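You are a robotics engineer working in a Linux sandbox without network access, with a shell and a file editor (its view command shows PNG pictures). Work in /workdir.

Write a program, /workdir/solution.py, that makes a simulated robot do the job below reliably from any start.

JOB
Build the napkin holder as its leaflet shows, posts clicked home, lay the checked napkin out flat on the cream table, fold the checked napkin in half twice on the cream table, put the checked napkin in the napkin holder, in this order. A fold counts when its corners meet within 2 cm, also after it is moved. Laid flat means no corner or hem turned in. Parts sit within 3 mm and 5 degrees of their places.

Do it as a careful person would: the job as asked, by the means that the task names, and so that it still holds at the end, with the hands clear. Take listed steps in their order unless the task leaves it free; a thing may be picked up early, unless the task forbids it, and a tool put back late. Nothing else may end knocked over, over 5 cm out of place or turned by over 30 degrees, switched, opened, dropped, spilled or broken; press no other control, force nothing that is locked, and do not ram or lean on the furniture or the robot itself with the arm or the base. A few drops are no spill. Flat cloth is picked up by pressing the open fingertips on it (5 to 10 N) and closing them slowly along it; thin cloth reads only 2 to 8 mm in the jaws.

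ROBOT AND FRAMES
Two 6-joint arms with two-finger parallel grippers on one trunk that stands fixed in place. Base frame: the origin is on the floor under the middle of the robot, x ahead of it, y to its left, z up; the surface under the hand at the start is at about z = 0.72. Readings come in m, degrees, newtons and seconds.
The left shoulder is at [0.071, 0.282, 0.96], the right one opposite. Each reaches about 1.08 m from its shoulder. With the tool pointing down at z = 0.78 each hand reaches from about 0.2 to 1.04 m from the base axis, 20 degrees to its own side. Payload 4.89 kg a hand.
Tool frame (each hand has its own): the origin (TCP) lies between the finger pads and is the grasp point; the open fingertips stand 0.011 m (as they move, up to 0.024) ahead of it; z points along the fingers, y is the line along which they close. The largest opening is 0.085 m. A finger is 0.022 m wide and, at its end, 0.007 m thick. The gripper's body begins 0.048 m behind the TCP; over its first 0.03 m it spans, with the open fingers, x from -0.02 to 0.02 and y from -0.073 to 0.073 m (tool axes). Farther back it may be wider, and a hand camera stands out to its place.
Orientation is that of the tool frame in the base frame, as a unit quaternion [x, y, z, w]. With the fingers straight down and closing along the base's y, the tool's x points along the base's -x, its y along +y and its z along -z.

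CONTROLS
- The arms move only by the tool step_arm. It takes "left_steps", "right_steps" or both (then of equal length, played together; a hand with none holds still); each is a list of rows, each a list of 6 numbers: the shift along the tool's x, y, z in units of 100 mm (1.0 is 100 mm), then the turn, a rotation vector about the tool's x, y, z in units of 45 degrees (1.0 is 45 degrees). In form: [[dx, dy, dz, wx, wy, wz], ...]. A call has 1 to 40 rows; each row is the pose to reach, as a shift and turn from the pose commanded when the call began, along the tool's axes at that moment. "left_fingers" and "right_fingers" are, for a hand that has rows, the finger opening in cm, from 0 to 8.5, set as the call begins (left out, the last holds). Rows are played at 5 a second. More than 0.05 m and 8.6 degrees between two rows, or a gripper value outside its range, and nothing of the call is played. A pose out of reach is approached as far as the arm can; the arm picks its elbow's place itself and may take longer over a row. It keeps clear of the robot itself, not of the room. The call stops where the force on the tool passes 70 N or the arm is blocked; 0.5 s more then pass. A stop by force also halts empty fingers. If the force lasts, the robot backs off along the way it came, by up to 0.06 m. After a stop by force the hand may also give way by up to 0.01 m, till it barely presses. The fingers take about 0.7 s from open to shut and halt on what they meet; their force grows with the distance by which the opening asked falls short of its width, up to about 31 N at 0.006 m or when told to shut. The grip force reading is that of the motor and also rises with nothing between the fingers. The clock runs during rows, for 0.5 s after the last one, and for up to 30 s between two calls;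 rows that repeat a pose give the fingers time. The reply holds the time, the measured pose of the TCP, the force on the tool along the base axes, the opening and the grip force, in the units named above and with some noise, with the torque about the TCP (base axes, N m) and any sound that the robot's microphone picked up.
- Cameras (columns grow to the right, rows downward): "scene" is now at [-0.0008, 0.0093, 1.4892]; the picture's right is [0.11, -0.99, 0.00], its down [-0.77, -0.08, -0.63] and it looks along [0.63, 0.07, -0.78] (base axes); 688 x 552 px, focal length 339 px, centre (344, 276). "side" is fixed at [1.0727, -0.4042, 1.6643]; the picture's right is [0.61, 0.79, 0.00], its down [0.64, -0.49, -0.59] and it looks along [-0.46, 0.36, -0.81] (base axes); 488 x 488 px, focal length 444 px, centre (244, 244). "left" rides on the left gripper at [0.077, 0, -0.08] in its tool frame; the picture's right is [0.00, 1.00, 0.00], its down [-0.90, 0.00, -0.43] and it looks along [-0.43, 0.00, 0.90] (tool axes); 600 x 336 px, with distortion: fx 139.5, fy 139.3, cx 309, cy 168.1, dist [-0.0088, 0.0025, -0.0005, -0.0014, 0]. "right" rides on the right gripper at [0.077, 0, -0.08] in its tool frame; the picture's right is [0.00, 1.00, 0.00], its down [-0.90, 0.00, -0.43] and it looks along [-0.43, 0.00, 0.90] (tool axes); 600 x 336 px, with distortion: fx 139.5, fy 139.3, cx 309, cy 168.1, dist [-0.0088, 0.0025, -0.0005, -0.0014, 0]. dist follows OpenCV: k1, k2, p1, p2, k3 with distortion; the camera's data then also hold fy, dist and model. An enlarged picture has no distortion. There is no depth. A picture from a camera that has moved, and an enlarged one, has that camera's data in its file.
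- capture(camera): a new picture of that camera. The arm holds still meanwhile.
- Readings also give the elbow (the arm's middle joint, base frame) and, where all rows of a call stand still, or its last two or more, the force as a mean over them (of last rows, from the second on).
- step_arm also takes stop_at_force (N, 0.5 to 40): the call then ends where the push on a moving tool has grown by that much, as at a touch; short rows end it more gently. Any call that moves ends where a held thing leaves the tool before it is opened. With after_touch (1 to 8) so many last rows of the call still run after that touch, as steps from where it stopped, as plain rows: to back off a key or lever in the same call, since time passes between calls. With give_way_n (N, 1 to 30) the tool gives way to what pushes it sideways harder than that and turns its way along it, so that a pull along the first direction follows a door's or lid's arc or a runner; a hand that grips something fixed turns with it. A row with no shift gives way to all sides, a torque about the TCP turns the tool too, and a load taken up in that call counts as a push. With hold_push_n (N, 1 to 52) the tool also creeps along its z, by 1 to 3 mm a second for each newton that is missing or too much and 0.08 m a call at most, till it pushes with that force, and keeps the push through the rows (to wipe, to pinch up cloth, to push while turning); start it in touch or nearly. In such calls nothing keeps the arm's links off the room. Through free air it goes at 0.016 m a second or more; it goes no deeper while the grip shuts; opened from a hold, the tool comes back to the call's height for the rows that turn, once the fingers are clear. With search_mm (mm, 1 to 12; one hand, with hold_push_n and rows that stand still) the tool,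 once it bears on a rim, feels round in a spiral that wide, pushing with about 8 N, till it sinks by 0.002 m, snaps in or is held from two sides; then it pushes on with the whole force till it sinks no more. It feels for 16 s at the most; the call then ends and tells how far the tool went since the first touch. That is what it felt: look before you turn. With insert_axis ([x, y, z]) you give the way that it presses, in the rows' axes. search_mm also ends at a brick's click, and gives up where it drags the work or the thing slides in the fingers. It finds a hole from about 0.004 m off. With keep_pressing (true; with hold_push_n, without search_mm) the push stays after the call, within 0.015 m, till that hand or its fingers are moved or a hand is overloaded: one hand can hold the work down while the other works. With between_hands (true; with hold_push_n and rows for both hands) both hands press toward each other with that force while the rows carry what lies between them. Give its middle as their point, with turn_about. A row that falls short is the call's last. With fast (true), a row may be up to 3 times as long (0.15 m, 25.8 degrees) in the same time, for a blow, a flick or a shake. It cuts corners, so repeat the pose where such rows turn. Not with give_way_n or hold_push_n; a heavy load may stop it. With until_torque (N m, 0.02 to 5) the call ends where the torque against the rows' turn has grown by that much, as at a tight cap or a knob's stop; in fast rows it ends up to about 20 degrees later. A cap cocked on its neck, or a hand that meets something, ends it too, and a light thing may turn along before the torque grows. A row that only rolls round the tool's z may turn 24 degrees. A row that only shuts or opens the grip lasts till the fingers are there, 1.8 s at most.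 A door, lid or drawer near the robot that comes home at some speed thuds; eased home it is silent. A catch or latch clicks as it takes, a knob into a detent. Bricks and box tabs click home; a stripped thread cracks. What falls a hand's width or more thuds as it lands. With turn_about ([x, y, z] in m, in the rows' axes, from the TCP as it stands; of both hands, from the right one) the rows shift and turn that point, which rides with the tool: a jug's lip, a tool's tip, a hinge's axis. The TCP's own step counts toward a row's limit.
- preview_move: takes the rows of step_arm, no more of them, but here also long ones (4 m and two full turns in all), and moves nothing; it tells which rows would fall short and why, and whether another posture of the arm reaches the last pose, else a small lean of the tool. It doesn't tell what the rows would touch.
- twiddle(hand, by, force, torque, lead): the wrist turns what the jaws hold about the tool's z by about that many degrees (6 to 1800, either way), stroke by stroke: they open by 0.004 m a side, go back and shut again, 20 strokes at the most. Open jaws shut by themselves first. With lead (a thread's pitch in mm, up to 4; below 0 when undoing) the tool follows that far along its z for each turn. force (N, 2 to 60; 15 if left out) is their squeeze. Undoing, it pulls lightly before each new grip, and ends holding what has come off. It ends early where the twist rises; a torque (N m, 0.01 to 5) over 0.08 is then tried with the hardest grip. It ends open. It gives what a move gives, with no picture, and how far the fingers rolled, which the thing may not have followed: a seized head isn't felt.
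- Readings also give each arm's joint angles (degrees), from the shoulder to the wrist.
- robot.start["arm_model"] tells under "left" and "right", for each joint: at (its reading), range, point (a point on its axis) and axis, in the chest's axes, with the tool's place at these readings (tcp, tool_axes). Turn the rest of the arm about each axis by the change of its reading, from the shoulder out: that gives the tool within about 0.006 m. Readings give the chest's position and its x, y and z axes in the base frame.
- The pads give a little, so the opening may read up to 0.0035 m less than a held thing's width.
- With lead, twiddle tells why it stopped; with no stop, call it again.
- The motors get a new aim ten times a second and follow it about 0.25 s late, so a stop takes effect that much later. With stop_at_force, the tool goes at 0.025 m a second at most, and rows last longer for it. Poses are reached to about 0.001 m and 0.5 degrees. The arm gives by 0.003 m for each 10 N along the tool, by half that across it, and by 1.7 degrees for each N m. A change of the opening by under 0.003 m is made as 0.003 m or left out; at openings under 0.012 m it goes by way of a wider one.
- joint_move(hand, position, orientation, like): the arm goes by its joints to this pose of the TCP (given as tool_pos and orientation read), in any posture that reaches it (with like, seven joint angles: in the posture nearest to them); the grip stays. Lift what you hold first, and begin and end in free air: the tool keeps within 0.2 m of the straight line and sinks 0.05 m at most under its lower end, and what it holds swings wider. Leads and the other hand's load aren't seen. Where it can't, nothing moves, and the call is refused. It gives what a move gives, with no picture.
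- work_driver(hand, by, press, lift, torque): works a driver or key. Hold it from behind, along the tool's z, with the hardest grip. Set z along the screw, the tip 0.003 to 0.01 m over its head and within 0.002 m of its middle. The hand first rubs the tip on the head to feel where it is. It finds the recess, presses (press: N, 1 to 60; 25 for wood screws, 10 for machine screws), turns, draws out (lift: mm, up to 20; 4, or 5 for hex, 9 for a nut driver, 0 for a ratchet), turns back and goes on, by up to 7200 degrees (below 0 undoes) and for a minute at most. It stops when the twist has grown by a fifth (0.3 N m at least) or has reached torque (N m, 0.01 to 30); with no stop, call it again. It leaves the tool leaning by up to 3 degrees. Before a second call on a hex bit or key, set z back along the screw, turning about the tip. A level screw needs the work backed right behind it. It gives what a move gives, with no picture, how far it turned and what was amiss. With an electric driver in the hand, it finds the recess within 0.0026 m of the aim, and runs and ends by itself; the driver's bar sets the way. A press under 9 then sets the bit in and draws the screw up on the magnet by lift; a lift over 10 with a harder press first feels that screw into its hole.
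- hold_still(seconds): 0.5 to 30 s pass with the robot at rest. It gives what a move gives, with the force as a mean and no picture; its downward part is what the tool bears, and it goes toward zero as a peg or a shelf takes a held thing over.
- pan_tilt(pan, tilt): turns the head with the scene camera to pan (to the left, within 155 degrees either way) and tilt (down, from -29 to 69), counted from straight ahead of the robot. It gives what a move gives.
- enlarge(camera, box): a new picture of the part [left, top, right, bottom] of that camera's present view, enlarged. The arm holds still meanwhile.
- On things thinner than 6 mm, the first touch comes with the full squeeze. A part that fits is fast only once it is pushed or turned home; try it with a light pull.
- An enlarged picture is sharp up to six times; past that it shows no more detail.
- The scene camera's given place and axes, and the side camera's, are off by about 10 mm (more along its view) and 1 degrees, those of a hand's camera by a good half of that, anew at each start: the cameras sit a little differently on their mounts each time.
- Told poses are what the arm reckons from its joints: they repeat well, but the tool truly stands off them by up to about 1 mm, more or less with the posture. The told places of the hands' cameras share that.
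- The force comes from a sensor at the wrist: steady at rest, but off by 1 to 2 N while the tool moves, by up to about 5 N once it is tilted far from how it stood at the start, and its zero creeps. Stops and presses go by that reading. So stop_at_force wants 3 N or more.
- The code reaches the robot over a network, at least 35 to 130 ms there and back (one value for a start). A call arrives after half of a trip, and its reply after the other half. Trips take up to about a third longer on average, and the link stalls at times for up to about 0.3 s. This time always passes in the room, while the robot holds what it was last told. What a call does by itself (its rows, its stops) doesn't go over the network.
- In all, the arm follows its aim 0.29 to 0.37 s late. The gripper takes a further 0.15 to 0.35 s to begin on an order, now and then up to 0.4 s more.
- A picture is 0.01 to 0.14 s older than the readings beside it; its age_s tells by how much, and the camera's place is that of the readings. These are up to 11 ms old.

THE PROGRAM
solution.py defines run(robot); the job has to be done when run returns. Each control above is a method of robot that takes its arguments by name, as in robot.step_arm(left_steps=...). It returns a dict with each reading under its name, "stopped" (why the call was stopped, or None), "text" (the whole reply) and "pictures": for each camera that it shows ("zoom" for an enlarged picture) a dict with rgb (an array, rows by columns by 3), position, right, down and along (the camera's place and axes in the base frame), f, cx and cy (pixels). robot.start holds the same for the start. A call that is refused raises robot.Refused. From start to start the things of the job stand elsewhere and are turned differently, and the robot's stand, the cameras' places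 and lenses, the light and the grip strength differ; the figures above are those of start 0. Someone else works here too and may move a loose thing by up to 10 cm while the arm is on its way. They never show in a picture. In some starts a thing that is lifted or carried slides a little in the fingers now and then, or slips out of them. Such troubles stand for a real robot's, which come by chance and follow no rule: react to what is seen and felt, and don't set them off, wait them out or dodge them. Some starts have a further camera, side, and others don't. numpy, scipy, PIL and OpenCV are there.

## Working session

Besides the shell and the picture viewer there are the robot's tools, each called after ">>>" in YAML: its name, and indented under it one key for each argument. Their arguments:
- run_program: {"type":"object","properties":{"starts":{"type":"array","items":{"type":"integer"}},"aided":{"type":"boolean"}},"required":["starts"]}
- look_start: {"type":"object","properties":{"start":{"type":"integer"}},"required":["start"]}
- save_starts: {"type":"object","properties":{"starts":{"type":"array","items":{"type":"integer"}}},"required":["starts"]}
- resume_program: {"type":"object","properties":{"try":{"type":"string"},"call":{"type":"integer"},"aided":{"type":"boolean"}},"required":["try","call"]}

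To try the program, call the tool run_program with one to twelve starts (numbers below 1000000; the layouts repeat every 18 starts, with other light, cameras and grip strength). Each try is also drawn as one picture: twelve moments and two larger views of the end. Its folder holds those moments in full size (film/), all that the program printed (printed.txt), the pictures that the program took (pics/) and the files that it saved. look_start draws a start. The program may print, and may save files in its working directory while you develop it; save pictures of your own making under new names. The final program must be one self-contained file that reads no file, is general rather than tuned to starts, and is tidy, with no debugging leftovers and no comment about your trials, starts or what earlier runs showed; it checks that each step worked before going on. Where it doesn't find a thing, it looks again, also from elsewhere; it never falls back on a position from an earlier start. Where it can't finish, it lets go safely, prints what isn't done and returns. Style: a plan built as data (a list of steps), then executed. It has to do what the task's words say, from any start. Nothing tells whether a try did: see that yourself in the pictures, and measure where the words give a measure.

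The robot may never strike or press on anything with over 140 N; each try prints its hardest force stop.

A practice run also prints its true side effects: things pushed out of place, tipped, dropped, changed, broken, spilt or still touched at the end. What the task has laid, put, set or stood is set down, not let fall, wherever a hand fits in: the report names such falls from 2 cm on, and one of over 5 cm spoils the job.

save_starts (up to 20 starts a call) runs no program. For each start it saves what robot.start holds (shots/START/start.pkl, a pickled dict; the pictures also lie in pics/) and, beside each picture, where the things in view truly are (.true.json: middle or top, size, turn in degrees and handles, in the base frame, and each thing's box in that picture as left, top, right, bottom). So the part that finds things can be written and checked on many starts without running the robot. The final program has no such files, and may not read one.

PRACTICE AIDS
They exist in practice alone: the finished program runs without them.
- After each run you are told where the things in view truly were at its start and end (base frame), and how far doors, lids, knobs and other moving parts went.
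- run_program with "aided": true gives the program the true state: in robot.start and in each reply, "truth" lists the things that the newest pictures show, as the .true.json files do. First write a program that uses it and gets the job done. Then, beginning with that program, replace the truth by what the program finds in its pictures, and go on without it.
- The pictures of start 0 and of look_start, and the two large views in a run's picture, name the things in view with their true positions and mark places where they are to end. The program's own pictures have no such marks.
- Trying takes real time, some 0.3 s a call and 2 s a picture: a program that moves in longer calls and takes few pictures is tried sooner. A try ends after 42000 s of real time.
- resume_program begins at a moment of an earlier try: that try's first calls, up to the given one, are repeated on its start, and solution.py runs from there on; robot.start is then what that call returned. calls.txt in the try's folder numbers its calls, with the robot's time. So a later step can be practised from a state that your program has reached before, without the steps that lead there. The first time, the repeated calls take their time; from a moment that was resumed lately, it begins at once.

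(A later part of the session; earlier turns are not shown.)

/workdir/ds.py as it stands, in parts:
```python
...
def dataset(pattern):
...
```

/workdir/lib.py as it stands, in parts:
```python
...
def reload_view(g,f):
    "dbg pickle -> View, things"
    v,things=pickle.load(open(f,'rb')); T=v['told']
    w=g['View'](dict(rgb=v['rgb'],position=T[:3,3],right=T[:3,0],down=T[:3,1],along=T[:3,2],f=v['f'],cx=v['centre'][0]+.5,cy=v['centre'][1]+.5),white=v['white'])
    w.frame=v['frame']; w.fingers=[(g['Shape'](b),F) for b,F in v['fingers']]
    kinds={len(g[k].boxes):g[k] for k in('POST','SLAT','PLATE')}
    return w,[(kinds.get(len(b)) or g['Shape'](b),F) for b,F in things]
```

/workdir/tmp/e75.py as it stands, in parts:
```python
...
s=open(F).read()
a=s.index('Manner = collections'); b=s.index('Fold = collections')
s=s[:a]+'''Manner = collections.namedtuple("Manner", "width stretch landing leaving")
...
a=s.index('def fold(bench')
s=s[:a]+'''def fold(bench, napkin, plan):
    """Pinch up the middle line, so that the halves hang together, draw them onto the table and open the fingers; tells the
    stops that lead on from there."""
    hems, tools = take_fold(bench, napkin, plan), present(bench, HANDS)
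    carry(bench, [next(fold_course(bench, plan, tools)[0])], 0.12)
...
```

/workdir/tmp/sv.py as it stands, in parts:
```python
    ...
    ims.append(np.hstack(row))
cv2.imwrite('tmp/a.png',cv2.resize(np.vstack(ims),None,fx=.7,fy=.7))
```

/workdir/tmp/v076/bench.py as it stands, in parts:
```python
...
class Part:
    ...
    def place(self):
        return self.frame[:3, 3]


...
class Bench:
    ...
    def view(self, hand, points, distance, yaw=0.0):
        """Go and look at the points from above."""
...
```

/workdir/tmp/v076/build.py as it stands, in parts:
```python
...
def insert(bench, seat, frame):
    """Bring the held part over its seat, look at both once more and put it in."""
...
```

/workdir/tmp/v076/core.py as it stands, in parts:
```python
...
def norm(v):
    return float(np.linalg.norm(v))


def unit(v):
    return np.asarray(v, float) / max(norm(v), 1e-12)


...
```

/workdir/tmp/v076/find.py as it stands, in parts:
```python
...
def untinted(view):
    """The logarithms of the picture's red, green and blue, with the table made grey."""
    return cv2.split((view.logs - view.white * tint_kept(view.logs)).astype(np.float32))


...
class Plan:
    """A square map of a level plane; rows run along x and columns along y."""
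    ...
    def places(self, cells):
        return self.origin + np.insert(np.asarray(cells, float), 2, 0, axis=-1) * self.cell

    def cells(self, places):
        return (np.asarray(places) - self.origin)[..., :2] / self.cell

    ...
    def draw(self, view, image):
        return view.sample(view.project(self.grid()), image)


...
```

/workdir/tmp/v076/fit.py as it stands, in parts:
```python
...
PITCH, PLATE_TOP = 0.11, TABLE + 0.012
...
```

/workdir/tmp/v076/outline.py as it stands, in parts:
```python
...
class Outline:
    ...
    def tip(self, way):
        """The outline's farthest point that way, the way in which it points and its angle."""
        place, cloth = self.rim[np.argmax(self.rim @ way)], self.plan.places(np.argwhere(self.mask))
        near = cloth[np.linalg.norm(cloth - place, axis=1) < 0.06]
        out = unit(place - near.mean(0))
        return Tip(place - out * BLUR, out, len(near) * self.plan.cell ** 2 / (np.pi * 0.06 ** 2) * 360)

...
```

```bash
cd /workdir && cat src/eye.py; grep -n "def untinted" -B2 -A40 src/f*.py | grep -E "^src/(fit|find)" | cut -d- -f3- | head -70; grep -n "def track_holder" -A42 src/build.py | cut -d- -f2-; grep -n "def reload_view" -A12 lib.py
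```

```text
# ---------------------------------------------------------------- pictures

class View:
    """An undistorted picture; `frame` holds the camera's place and its right, down and along axes."""

    def __init__(self, picture, trim=np.eye(4), white=None):
        self.rgb, self.white = picture["rgb"], white
        self.told = camera_frame(picture)
        self.frame = self.told @ trim
        self.f, self.centre = picture["f"], vec(picture["cx"], picture["cy"]) - 0.5
        self.logs = np.log(cv2.GaussianBlur(self.rgb.astype(np.float32), (0, 0), 0.7) + 12)
        self.fingers = []

    @property
    def place(self):
        return self.frame[:3, 3]

    def project(self, points):
        local = (np.asarray(points) - self.place) @ self.frame[:3, :3]
        return self.centre + self.f * local[..., :2] / np.maximum(local[..., 2:], 1e-4)

    def scale(self, points):
        """Pixels to the metre at these points."""
        return self.f / np.maximum((points - self.place) @ self.frame[:3, 2], 0.02)

    def sample(self, pixels, image=None):
        """Colours at the pixels; NaN outside the picture."""
        image = self.rgb.astype(np.float32) if image is None else image
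        grid = pixels.astype(np.float32).reshape(len(pixels), -1, 2)
        colours = cv2.remap(image, grid, None, cv2.INTER_LINEAR, borderValue=(np.nan,) * 3)
        return colours.reshape(pixels.shape[:-1] + image.shape[2:])


def camera_frame(picture):
    axes = np.column_stack([picture["right"], picture["down"], picture["along"]])
    return pose(picture["position"], Rotation.from_matrix(axes).as_matrix())


class Eye:
    """The camera on one hand; `trim` corrects its told place and `white` is the table's tint in it."""

    def __init__(self, rig, hand):
        self.rig, self.hand = rig, hand
        self.lens = View(rig.robot.start["pictures"][hand])
        self.mount = np.linalg.inv(rig.tool(hand)) @ self.lens.told
        self.trim, self.white = np.eye(4), None

    def look(self, points=None):
        """An enlarged picture that takes in the points as far as it can, or else the whole view."""
        tool, size = self.rig.tool(self.hand), vec(*self.lens.rgb.shape[1::-1])
        low, high = vec(0, 0), size
        if points is not None:
            self.lens.frame = tool @ self.mount @ self.trim
            pixels = self.lens.project(points).clip(0, size)
            low, high = pixels.min(0), pixels.max(0)
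        half = np.maximum((high - low) / 2, 24)
        middle = ((low + high) / 2).clip(half, size - half)
        box = np.r_[np.floor(middle - half), np.ceil(middle + half)].astype(int).tolist()
        picture = self.rig.call("enlarge", camera=self.hand, box=box)["pictures"]["zoom"]
        # The camera's place is reckoned from the tool's reading, so that the two can't disagree.
        place = self.rig.place(self.hand) + camera_frame(picture)[:3, :3] @ self.mount[:3, :3].T @ self.mount[:3, 3]
        view = View({**picture, "position": place}, self.trim, self.white)
        view.fingers = [(fingers_shape(round(self.rig.opening(self.hand), 3)), tool)]
        if self.white is None:
            view.white = self.white = table_white(view)
        return view

    def aim(self, target, distance, axes, slope=0.2):
        """The tool pose with these axes whose camera sees the target, at that slope towards the fingers."""
        return pose(target - axes @ (unit((-slope, 0, 1)) * distance + self.mount[:3, 3]), axes)


src/find.py:21:def untinted(view):
    """The logarithms of the picture's red, green and blue, with the table made grey."""
    return cv2.split((view.logs - view.white * tint_kept(view.logs)).astype(np.float32))


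def colour_maps(view):
    """How much each pixel looks like the table, the plate, a post, a slat or the napkin."""
    red, green, blue = (cv2.GaussianBlur(colour, (0, 0), 0.8) for colour in untinted(view))
    warm, pink = red - blue, red + blue - 2 * green
    light = green - np.percentile(green, 90)
    return {"table": ramp(abs(warm), 0.11, 0.06) * ramp(abs(pink), 0.08, 0.04) * ramp(light, -0.9, -0.6),
            PLATE: ramp(warm, -0.07, -0.13) * ramp(warm, -0.4, -0.3) * ramp(pink, -0.04, 0),
            POST: ramp(pink, 0.02, 0.07) * ramp(pink, 0.42, 0.32) * ramp(warm, -0.13, -0.03),
            SLAT: ramp(warm, 0.15, 0.28) * ramp(pink, 0.06, 0.01),
            "napkin": ramp(warm, -0.28, -0.38)}


class Plan:
    """A square map of a level plane; rows run along x and columns along y."""

    def __init__(self, middle, half, cell, z=TABLE):
        self.cell, self.count = cell, int(2 * half / cell)
        self.origin = vec(middle[0] - half, middle[1] - half, z)

    def places(self, cells):
        return self.origin + np.insert(np.asarray(cells, float), 2, 0, axis=-1) * self.cell

    def cells(self, places):
        return (np.asarray(places) - self.origin)[..., :2] / self.cell

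    def grid(self):
        return self.places(np.indices((self.count,) * 2).transpose(1, 2, 0))

    def draw(self, view, image):
        return view.sample(view.project(self.grid()), image)


def lookup(view, mask, points, unseen):
    pixels = np.rint(view.project(points)).astype(int)
    shown = ((pixels >= 0) & (pixels < mask.shape[::-1])).all(-1)
    return np.where(shown, mask[pixels[..., 1] * shown, pixels[..., 0] * shown], unseen)
67:def track_holder(bench, views, span=0.006, held=()):
    """Fit the holder anew in views that show enough of it; tells whether it is about where it was thought to be."""
    whole, others = holder_shape(frozenset(bench.fitted)), [(part.shape, part.frame) for part in bench.loose] + list(held)

    def fit(guess):
        values, share = fit_edges(views, whole, lambda v: (shifted(slid(guess, v), UP * v[3]), None),
                                  (0.005, 0.005, 1.5, 0.0005), np.geomspace(span, 0.001, 5), others)
        return slid(guess, values), share

    holder, share = best_around(fit, bench.holder, span)
    note('holder', (holder - bench.holder)[:2, 3] * 1000, round(heading(holder[:3, 0]), 1), round(share, 2))
    dbg(views[-1], 'holder', (whole, holder), *held)
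    if share > 0.5:
        bench.holder = holder
    return share > 0.5


def holder_box(bench):
    return apply(bench.holder, SLAB.corners + SIGNS * (0.02, 0.02, 0.025) + UP * 0.025)


def check_holder(bench, hand=None):
    """Look at the holder from above, and search for it if it has been moved."""
    for _ in range(2):
        view = bench.view(hand or bench.nearer_hand(bench.holder[:3, 3]), holder_box(bench), 0.36)
        if track_holder(bench, [view], 0.02):
            return view
        locate_plate(bench)
    raise Trouble("the holder does not show clearly")


@functools.cache
def holder_shape(seats):
    boxes = list(PLATE.boxes)
    for seat in seats:
        frame, shape = SEATS[seat], POST if seat[0] == "post" else SLAT
        boxes += list(np.c_[apply(frame, shape.boxes[:, :3]), shape.boxes[:, 3:] @ np.abs(frame[:3, :3]).T])
    return Shape(boxes)


def take_stock(bench):
    """Find the holder and all loose parts anew, from as many places as it takes."""
    bench.loose = []
25:def reload_view(g,f):
26-    "dbg pickle -> View, things"
27-    v,things=pickle.load(open(f,'rb')); T=v['told']
28-    w=g['View'](dict(rgb=v['rgb'],position=T[:3,3],right=T[:3,0],down=T[:3,1],along=T[:3,2],f=v['f'],cx=v['centre'][0]+.5,cy=v['centre'][1]+.5),white=v['white'])
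29-    w.frame=v['frame']; w.fingers=[(g['Shape'](b),F) for b,F in v['fingers']]
30-    kinds={len(g[k].boxes):g[k] for k in('POST','SLAT','PLATE')}
31-    return w,[(kinds.get(len(b)) or g['Shape'](b),F) for b,F in things]
```

```bash
cd /workdir && cat > tmp/ins.py <<'EOF'
import sys; sys.path.insert(0,'/workdir')
from st import *
import re,os
def cloth_tips(view, middle):
    """The sharp tips of the napkin's outline about that place in the holder."""
    plan, (red, _, blue) = Plan(middle, 0.06, 0.0005, PLATE_TOP + 0.002), untinted(view)
    red, blue = (np.nan_to_num(plan.draw(view, colour)) for colour in (red, blue))
    level = np.median(blue[blue - red > 0.42])
    mask = (blue - red > 0.42) | (blue - red > 0.05) & (blue > level - 0.36)
    labels, count = ndimage.label(ndimage.binary_opening(mask))
    mask = labels == 1 + np.bincount(labels.ravel())[1:].argmax()
    mask = ndimage.binary_fill_holes(cv2.morphologyEx(mask.astype(np.uint8), cv2.MORPH_CLOSE, np.ones((3, 3))))
    around = np.where(mask, ndimage.gaussian_filter(mask.astype(float), 4), 1)
    tips = plan.places(np.argwhere((around < 0.42) & (around == ndimage.minimum_filter(around, 7))))
    global M; M=mask,plan
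    return [tip for tip in tips if norm(tip - middle) < 0.045]
ims=[]
for f in sorted(glob.glob(f'runs/{sys.argv[1]}*/d*_corner.pkl')):
    k=int(os.path.basename(f)[1:4]); d=os.path.dirname(f)
    j=max(j for j in range(k) if os.path.exists(f'{d}/d{j:03d}_state.pk'))
    (name,n,v,c,s),=dataset(f'{d}/d{j:03d}_cloth.pkl'); true=max(norm(a-b) for a in c for b in c)
    if true>.05: continue
    out=unit(sum(s['more']['hems'])); tip=n.tip(out).place; view,_=reload_view(G,f)
    tips=cloth_tips(view,tip); mask,plan=M
    im=np.nan_to_num(plan.draw(view,view.rgb.astype(np.float32))).astype(np.uint8)[...,::-1].copy()
    im[mask&~ndimage.binary_erosion(mask)]=(0,255,255); im=cv2.resize(im,None,fx=1.25,fy=1.25)
    px=lambda p:tuple((plan.cells(p)[::-1]*1.25).astype(int).tolist())
    for p in c: q=view.place+(p-view.place)*(view.place[2]-plan.origin[2])/(view.place[2]-p[2]); cv2.circle(im,px(q),2,(0,0,255),-1)
    for p in tips: cv2.circle(im,px(p),6,(0,255,0),1)
    cv2.putText(im,'%s %d true %d seen %d'%(d[-3:],k,1000*true,1000*max([norm(a-b) for a in tips for b in tips]+[-.001])),(3,14),0,.5,(0,0,255),2); ims.append(im)
while len(ims)%6: ims.append(ims[0]*0)
cv2.imwrite('tmp/a.png',np.vstack([np.hstack(ims[i:i+6]) for i in range(0,len(ims),6)]))
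EOF
python3 tmp/ins.py 076; grep -h -A6 "STEP put" runs/076_*/log.txt >/dev/null; for d in runs/076_*; do awk '/STEP put/{p=1} /STEP (slide|take)/{p=0} p' $d/log.txt | grep ">> holder"; done
```

```text
   >> holder [0.5234 0.5282] 1.4 0.81
   >> holder [0.1035 1.456 ] -0.0 0.75
   >> holder [0.2802 1.1271] 0.2 0.74
   >> holder [ 0.8114 -0.503 ] -1.4 0.71
   >> holder [ 0.5701 -0.0699] -0.3 0.76
   >> holder [0.5395 0.135 ] -0.2 0.76
   >> holder [-0.0805  0.3118] -1.1 0.69
   >> holder [ 0.7786 -0.8351] -2.5 0.77
   >> holder [ 0.9203 -0.9039] 0.0 0.66
   >> holder [ 0.839  -0.7018] 0.2 0.68
   >> holder [-0.1658 -0.624 ] 0.3 0.74
   >> holder [ 0.015  -0.5294] 0.5 0.7
   >> holder [ 1.2104 -0.0448] -0.4 0.8
   >> holder [ 1.0986 -0.1652] -0.4 0.79
   >> holder [ 0.7548 -0.1429] 1.5 0.62
```

View /workdir/tmp/a.png

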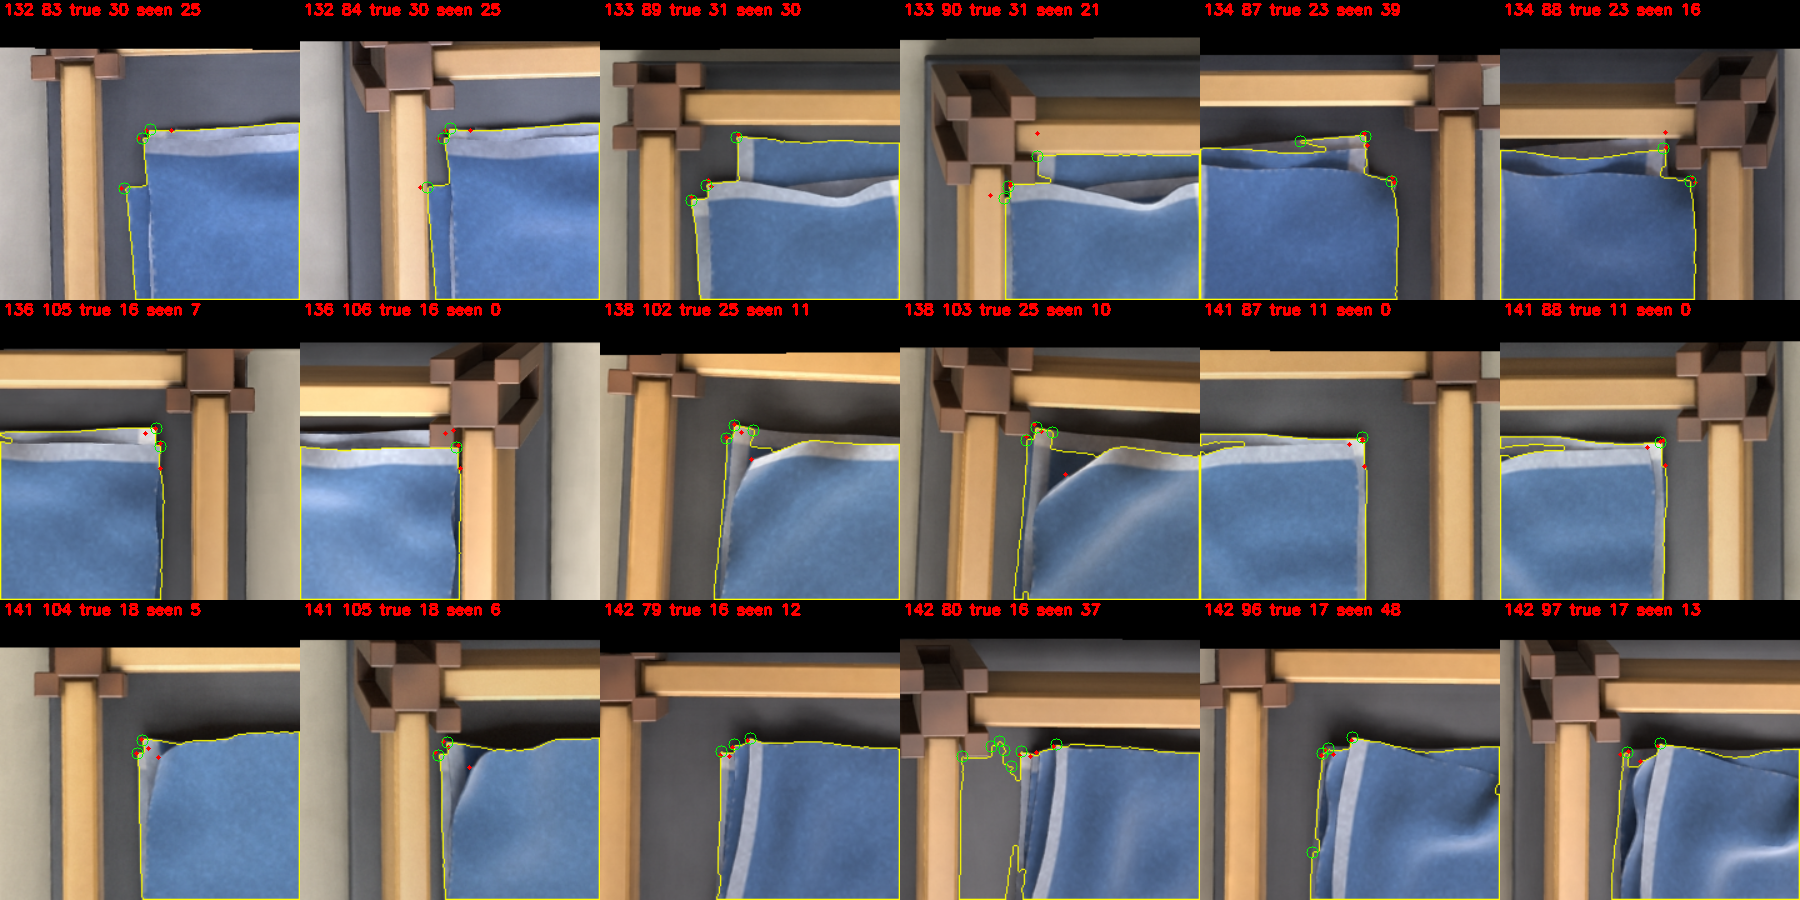

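```bash
cd /workdir; wc -l src/*.py; cat src/hands.py
```

```text
   291 src/bench.py
   513 src/build.py
    74 src/cl0.py
    52 src/cl1.py
   542 src/cloth.py
   244 src/core.py
    50 src/d1.py
   148 src/dev.py
    82 src/dev0.py
    21 src/e1.py
    24 src/e10.py
    18 src/e11.py
    19 src/e12.py
    40 src/e13.py
    37 src/e14.py
    27 src/e15.py
    42 src/e16.py
    38 src/e17.py
    42 src/e18.py
    31 src/e19.py
    16 src/e2.py
    48 src/e20.py
    16 src/e21.py
    79 src/e22.py
     5 src/e23.py
    59 src/e24.py
    98 src/e25.py
   102 src/e26.py
    12 src/e27.py
    80 src/e28.py
     8 src/e29.py
    26 src/e3.py
    17 src/e4.py
    19 src/e5.py
    14 src/e6.py
    36 src/e7.py
    35 src/e8.py
    17 src/e9.py
    72 src/eye.py
    92 src/face.py
   158 src/find.py
   156 src/fit.py
   377 src/flat.py
   300 src/fold.py
   342 src/hands.py
    14 src/m1.py
    14 src/m2.py
    67 src/main.py
   154 src/outline.py
    75 src/page.py
    85 src/room.py
    47 src/rs.py
    20 src/x1.py
    11 src/x2.py
  5006 total


# ---------------------------------------------------------------- hands on cloth

PUSH, STILL = 6, np.zeros(3)
NARROW, IRON, WIDE, TWO_LAYERS = 0.014, 0.07, 0.084, 0.00225
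# Two fingertips, `bite` apart along `across`, press on the cloth about `point` and go to the opening `end` while the hand
# moves by `drag`. A `single` hold is to take only the uppermost of several layers.
Hold = collections.namedtuple("Hold", "point across drag bite end single", defaults=(0.008, False))


def look_down(bench, middle, distance, half=None):
    """A picture from as straight above the place as either hand's camera can get."""
    options, blocks = [], bench.blocks()
    for hand, yaw, lean in itertools.product(HANDS, (0, 90, -90, 170, -170), range(0, 60, 10)):
        root = bench.rig.arms[hand].root
        axes = turn(direction(heading(middle - root) - 90), lean) @ facing(yaw)
        tool = bench.eyes[hand].aim(middle, distance, axes, 0.07)
        if bench.room(hand, tool, 0.085, blocks) > 0.02:
            options.append((lean + abs(yaw) / 40 + 3 * norm(middle - root), hand, tool))
    if not options:
        raise Trouble("no camera gets over that place")
    _, hand, tool = min(options, key=lambda option: option[0])
    bench.take_over(hand)
    bench.travel(hand, tool, fingers=0.085)
    return bench.eyes[hand].look(None if half is None else area(middle, half, 0))


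def on_holder(bench, points, margin=0.0):
    return np.abs(apply(np.linalg.inv(bench.holder), points)[..., :2]).max(-1) < SLAB.half[0] + margin


def ground(bench, point):
    """The point on what bears the cloth there: the holder's plate or the table."""
    return at_height(point, PLATE_TOP if on_holder(bench, point) else TABLE)


def see_napkin(bench):
    """The napkin's outline; where it is not all in view, the camera follows it or searches."""
    places = [bench.spot + LEFT * y for y in (0, 0.3, -0.3, -0.6)]
    middle = places[1] if bench.napkin is None else bench.napkin
    distance, half = (0.42, 0.15) if len(bench.hems) == 2 else (0.46, 0.255)

    def allowed(points):
        hidden = (points[..., 0] > bench.back + 0.01) & (points[..., 1] < bench.back_end - 0.03)
        return (inside(bench.table, points) > -0.02) & ~hidden

    for _ in range(7):
        view = look_down(bench, middle, distance, half)
        napkin, whole = trace(view, ground(bench, middle), allowed)
        dbg_cloth(bench, view, napkin, whole)
        if whole and norm(napkin.middle - middle) < 0.12:
            bench.napkin = at_height(napkin.middle, TABLE)
            return napkin
        if napkin is None and not places:
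            break
        middle = places.pop(0) if napkin is None else at_height(napkin.middle, TABLE)
        distance = min(distance + 0.04, 0.56)
        half = 0.55 * distance
    raise Trouble("the napkin does not show")


def last_seen(bench):
    napkin, bench.seen = bench.seen or see_napkin(bench), None
    return napkin


def leaning(way, degrees):
    """The turn that swings the fingertips back against that way."""
    return turn(direction(heading(way) + 90), degrees)


def fingertips(bench, hand):
    return apply(bench.rig.tool(hand), UP * tip_reach(bench.rig.opening(hand)))


def present(bench, hands):
    return {hand: bench.rig.tool(hand) for hand in hands}


def raised(tools, height, aside=STILL):
    return {hand: shifted(tool, UP * height + aside) for hand, tool in tools.items()}


def dragged(tools, holds):
    return {hand: shifted(tool, holds[hand].drag) for hand, tool in tools.items()}


def reaching(bench, hand, point, axes, most=60):
    """Like touching, with the tool swung out of these axes as little as the arm needs, by `most` degrees at most."""
    arm, tools = bench.rig.arms[hand], []
    pivot = direction(heading(point - arm.root) - 90)
    for swing in (swing for swing in (0, 10, -10, 20, -20, 30, 40, 50, 60) if swing <= most):
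        tools.append(touching(point, turn(pivot, swing) @ axes))
        if arm.margin(tools[-1]) > 10:
            return tools[-1]
    return max(tools, key=arm.margin)


def contacts(bench, hand, hold):
    """The poses, cheapest first with their cost, that put both fingertips down for that hold."""
    found, arm, blocks = [], bench.rig.arms[hand], bench.blocks()[1:]
    for side, tilt in itertools.product((90, -90), (0, 8, -8, 15, -15, 28, -28, 40, -40)):
        axes = facing(heading(hold.across) + side, tilt)
        tool = touching(ground(bench, hold.point - axes[:, 0] * 0.011 * np.sign(tilt)), axes, hold.bite)
        room = min(bench.room(hand, shifted(tool, shift + UP * 0.005), max(hold.bite, 0.06), blocks)
                   for shift in (STILL, UP * 0.1, hold.drag * 1.3, hold.drag + UP * 0.1)[:4 if hold.drag.any() else 2])
        if room > 0.002:
            found.append((abs(tilt) / 20 + (arm.yaw(tool) / 250) ** 2 + max(0, 12 - arm.margin(tool)) / 8 + 20 * max(0, 0.02 - room), tool))
    return sorted(found, key=lambda contact: contact[0])


def takes(bench, holds, gap=0.012):
    """The cheapest ways, as (cost, tools), in which one hand or both can take their holds and stay that far apart."""
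    found = {}
    choices = itertools.product(*(contacts(bench, hand, hold)[:14] for hand, hold in holds.items()))
    for cost, choice in sorted(((sum(cost for cost, _ in choice), choice) for choice in choices), key=lambda item: item[0]):
        tools = {hand: tool for hand, (_, tool) in zip(holds, choice)}
        sides = tuple(tool[:3, 1] @ holds[hand].across > 0 for hand, tool in tools.items())
        if sides not in found and (len(tools) == 1 or min(apart(bench, tools), apart(bench, dragged(tools, holds))) > gap):
            found[sides] = cost, tools
    return list(found.values())


def either_hand(first, second):
    """The ways to share two holds between the hands without crossing the arms much."""
    return [dict(zip(HANDS, pair)) for pair in ((first, second), (second, first)) if unit(pair[0].point - pair[1].point)[1] > -0.28]


def two_handed(bench, holds, gaps=(0.012,)):
    """The ways for both hands to take the two holds with those gaps between them, as (cost, holds, tools)."""
    return list({cost: (cost, pair, tools) for pair in either_hand(*holds) for gap in gaps
                 for cost, tools in takes(bench, pair, gap)}.values())


def shared_out(bench, holds):
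    """Deals the holds out in turns, as (holds, tools): to both hands at once where they stay well apart and do not pull
    against each other."""
    while holds:
        first, holds = holds[0], holds[1:]
        shares = [{hand: first} for hand in HANDS] + [pair for hold in holds if unit(first.drag) @ unit(hold.drag) > -0.5
                                                      for pair in either_hand(first, hold)]
        turns = [(cost + (len(share) == 1) * (0.8 + 0.5 * all(tool[2, 3] > TABLE + 0.2 for tool in present(bench, share).values())),
                  share, tools) for share in shares for cost, tools in takes(bench, share, 0.05)[:1]]
        if turns:
            _, share, tools = min(turns, key=lambda option: option[0])
            holds = [hold for hold in holds if not any(hold is taken for taken in share.values())]
            yield share, tools


def passes(bench, start, stops, blocks):
    """Can the hands go on from the start through the stops, each a pose by hand, without winding a wrist round?"""
    arms, legs = bench.rig.arms, []
    for stop in stops:
        for hand, tool in stop.items():
            if arms[hand].margin(tool) < 6 or abs(arms[hand].yaw(tool) - arms[hand].yaw(start[hand])) > 100 \
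                    or norm((tool[:3, 3] - arms[hand].root)[:2]) < 0.235:
                return False
            if bench.room(hand, tool, 0.02, blocks[1:] if apply(tool, UP * TIP)[2] < TABLE + 0.02 else blocks) < 0.001:
                return False
            legs.append((hand, start[hand], tool))
        if len(stop) == 2 and apart(bench, stop) < 0.004:
            return False
        start = stop
    return all(bench.room(hand, arms[hand].line(begin, end)[0](0.5), 0.02, blocks[1:]) > 0 for hand, begin, end in legs)


def held_line(tools):
    """The middle, on the table, between the shut fingertips, and the way from there to those of the first hand."""
    tips = [at_height(apply(tool, UP * TIP), TABLE) for tool in tools.values()]
    return (tips[0] + tips[-1]) / 2, (tips[0] - tips[-1]) / 2


def swung(bench, tools, place, spin, way=AHEAD, lean=0.0, spread=0.0, slack=20):
    """The hands moved as one to that place: turned about the vertical by `spin`, leaned, and each by `spread` farther
    from the other. Where an arm needs it, its hand swings out of that lean by up to `slack`."""
    half = held_line(tools)[1]
    half = turn(UP, spin) @ (half + unit(half) * spread)
    return {hand: reaching(bench, hand, place + half * SIDES[hand], leaning(way, lean) @ turn(UP, spin) @ tool[:3, :3], slack)
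            for hand, tool in tools.items()}


def move_hands(bench, stops, speed, **options):
    """Move through the stops, each a tool pose by hand."""
    return bench.rig.follow({hand: [stop[hand] for stop in stops] for hand in stops[0]}, speed=speed, **options)


def glide(bench, stops, speed, **options):
    """Move through the stops and make sure that the hands arrive."""
    reply = move_hands(bench, stops, speed, **options)
    if reply["stopped"] or any(norm(bench.rig.place(hand) - tool[:3, 3]) > 0.01 for hand, tool in stops[-1].items()):
        raise Trouble(f"the hands did not get there: {reply['stopped']}")


def hover(bench, tools, holds):
    """Bring one hand or both to 0.1 m over these poses; two hands come in together, each from its own side."""
    rig, blocks, above = bench.rig, bench.blocks(), raised(tools, 0.1)
    if len(tools) == 1:
        hand, = tools
        bench.take_over(hand)
        return bench.travel(hand, above[hand], fingers=holds[hand].bite)
    for hand in sorted(HANDS, key=lambda hand: SIDES[hand] * rig.place(hand)[1]):
        aside = (shifted(above[hand], (LEFT * SIDES[hand] + UP / 3) * y) for y in (0.12, 0.08, 0.04))
        bench.travel(hand, next((tool for tool in aside if bench.room(hand, tool, 0.06, blocks) > 0.005), above[hand]),
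                     fingers=holds[hand].bite)
    glide(bench, [above], 0.15)


def check_unmoved(bench, hand, napkin):
    """Make sure, from close by, that the napkin still lies as it was seen."""
    view, rim = bench.eyes[hand].look(napkin.rim), napkin.rim[::5]
    rim = rim[np.linalg.norm(rim - fingertips(bench, hand), axis=1) < 0.22]
    inward = np.array([unit(napkin.middle - point) for point in rim])
    within, beyond = blueness(view, rim + inward * 0.018), blueness(view, rim - inward * 0.022)
    wrong = np.sum(within < 0.1) + np.sum(beyond > 0.35)
    note('unmoved', wrong, np.isfinite(within).sum())
    if wrong > 0.25 * np.isfinite(within).sum() + 2:
        raise Trouble("the napkin is no longer where it was")


def press_on(bench, tools, push, slant=STILL):
    """Lower the fingertips to these poses, moving by `slant` as they come down, till they press on the cloth."""
    glide(bench, [raised(tools, 0.025, -slant)], 0.12)
    move_hands(bench, [raised(tools, 0.002)], 0.025, stop_at_force=6)
    bench.rig.stay(list(tools), 4, hold_push_n=push)


def holding(bench, hand):
    return 0.0002 < bench.rig.opening(hand) < 0.018


def shut(bench, hands):
    """Shut the fingers, anew if they stay slack; tells whether all hold cloth."""
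    rig, weak, bench.pinches = bench.rig, list(hands), sorted({*bench.pinches, *hands})
    for openings in ((0,), (0,), (0.006, 0)):
        for opening in openings if weak else ():
            rig.stay(weak, 4, fingers=opening)
        weak = [hand for hand in hands if rig.state[hand + "_gripper_force"] < 14]
        note('weak', [(rig.opening(hand), rig.state[hand + '_gripper_force']) for hand in weak]) if weak else 0
    note('pinch', [(rig.opening(hand), rig.state[hand + '_gripper_force']) for hand in hands])
    return all(holding(bench, hand) for hand in hands)


def pinch(bench, tools, holds, push, slant=STILL):
    """Gather the cloth into a pleat, take the weight off the fingertips and shut them; tells whether all have caught it."""
    rig = bench.rig
    press_on(bench, tools, push, slant)
    longest, bench.pinches = max(norm(hold.drag) for hold in holds.values()), sorted({*bench.pinches, *tools})
    if move_hands(bench, [dragged(present(bench, tools), holds)], max(longest / 4, 0.001),
                  rest=1 if longest else 4, fingers=min(hold.end for hold in holds.values()), hold_push_n=push)["stopped"]:
        raise Trouble("the fingers met something hard while they shut")
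    rig.follow({hand: [shifted(rig.tool(hand), UP * 0.00065 * max(rig.force(hand)[2] - 1.5, push - 2))] for hand in tools})
    return shut(bench, tools)


def ironing(tool, middle):
    """How a hand moves while it opens, so that the finger nearer to the napkin's middle stays where it is."""
    across = unit(at_height(tool[:3, 1], 0))
    return across * np.clip(2 * across @ unit(apply(tool, UP * TIP) - middle), -1, 1) * (IRON / 2 + 0.002)


def withdrawn(tools):
    return {hand: shifted(tool, UP * 0.05 - tool[:3, 2] * 0.03) for hand, tool in tools.items()}


def iron_out(bench, hands, middle):
    """Open these pinches on the table, so that the fingers smooth the gathered cloth away from its middle where there is room."""
    blocks, ends = bench.blocks()[1:], {}
    bench.rig.stay(hands, 5, hold_push_n=PUSH)
    for hand, tool in present(bench, hands).items():
        end = shifted(tool, ironing(tool, middle))
        ends[hand] = end if bench.room(hand, end, IRON, blocks) > 0 else tool
    longest = max(norm(end[:3, 3] - bench.rig.place(hand)) for hand, end in ends.items())
    move_hands(bench, [ends], max(0.005, longest / 2), rest=2, fingers=IRON, hold_push_n=PUSH)
    bench.pinches = [hand for hand in bench.pinches if hand not in hands]
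    move_hands(bench, [raised(present(bench, hands), 0.015), withdrawn(present(bench, hands))], 0.12)


def release(bench, opening):
    bench.rig.stay(bench.pinches, 4, fingers=opening)
    bench.pinches = []


def carry(bench, stops, speed, **options):
    """Move the cloth through the stops."""
    glide(bench, stops, speed, **options)
    if not all(holding(bench, hand) for hand in stops[0]):
        raise Trouble("the cloth has slipped from the fingers")


def draw_taut(bench, most):
    """Move the hands apart, each by `most` at most, till the cloth pulls; tells how far each is to stay out."""
    before = held_line(present(bench, HANDS))[1]
    bench.rig.follow({hand: [shifted(bench.rig.tool(hand), unit(before) * side * most)] for hand, side in SIDES.items()},
                     speed=0.025, stop_at_force=3)
    after = held_line(present(bench, HANDS))[1]
    note('span', round(2 * norm(before), 3), round(2 * norm(after), 3))
    return max(0.0, norm(after) - norm(before) - 0.003)


def lift_off(bench, hands):
    """Raise the hands well clear, so that no cloth stays caught on a finger; arms that lie close together draw apart."""
    rig, blocks, ends = bench.rig, bench.blocks(), {}
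    close = apart(bench, present(bench, HANDS)) < 0.08
    for hand in HANDS if close else hands:
        home, rise = unit(at_height(rig.arms[hand].root - rig.place(hand), 0)), max(0, TABLE + 0.24 - rig.place(hand)[2])
        options = [shifted(rig.tool(hand), UP * rise + home * back + LEFT * SIDES[hand] * 0.08 * close)
                   for back in (0.06 * close, 0.1, 0.18, 0, -0.05)]
        ends[hand] = max(options, key=lambda tool: min(bench.room(hand, tool, WIDE, blocks), 0.01))
    move_hands(bench, [ends], 0.15)


def draw_back(bench, hands):
    for hand in hands:
        if bench.rig.place(hand)[2] < TABLE + 0.1:
            move_hands(bench, [withdrawn(present(bench, [hand]))], 0.1)
    if hands:
        lift_off(bench, hands)
    for hand in hands:
        bench.park(hand)


def lay_down(bench, hands):
    """Let the cloth that hangs from these hands sink onto the free spot."""
    tools = present(bench, hands)
    middle, half = held_line(tools)
    height = max(0.25, max(fingertips(bench, hand)[2] for hand in hands) - TABLE)
    bench.napkin, bench.trail = bench.spot, None
    for place in (middle + UP * height, bench.spot + UP * height, bench.spot + UP * 0.03):
        move_hands(bench, [{hand: reaching(bench, hand, place + half * SIDES[hand], facing(bench.rig.arms[hand].yaw(tool)))
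                            for hand, tool in tools.items()}], 0.15)


def free_hands(bench):
    """Lay down whatever cloth the hands still hold, let go and draw the hands back."""
    laden = [hand for hand in bench.pinches if holding(bench, hand)]
    if any(fingertips(bench, hand)[2] > TABLE + 0.06 for hand in laden):
        draw_back(bench, [hand for hand in HANDS if hand not in laden])
        lay_down(bench, laden)
    if bench.pinches:
        release(bench, 0.035)
    draw_back(bench, HANDS)
```

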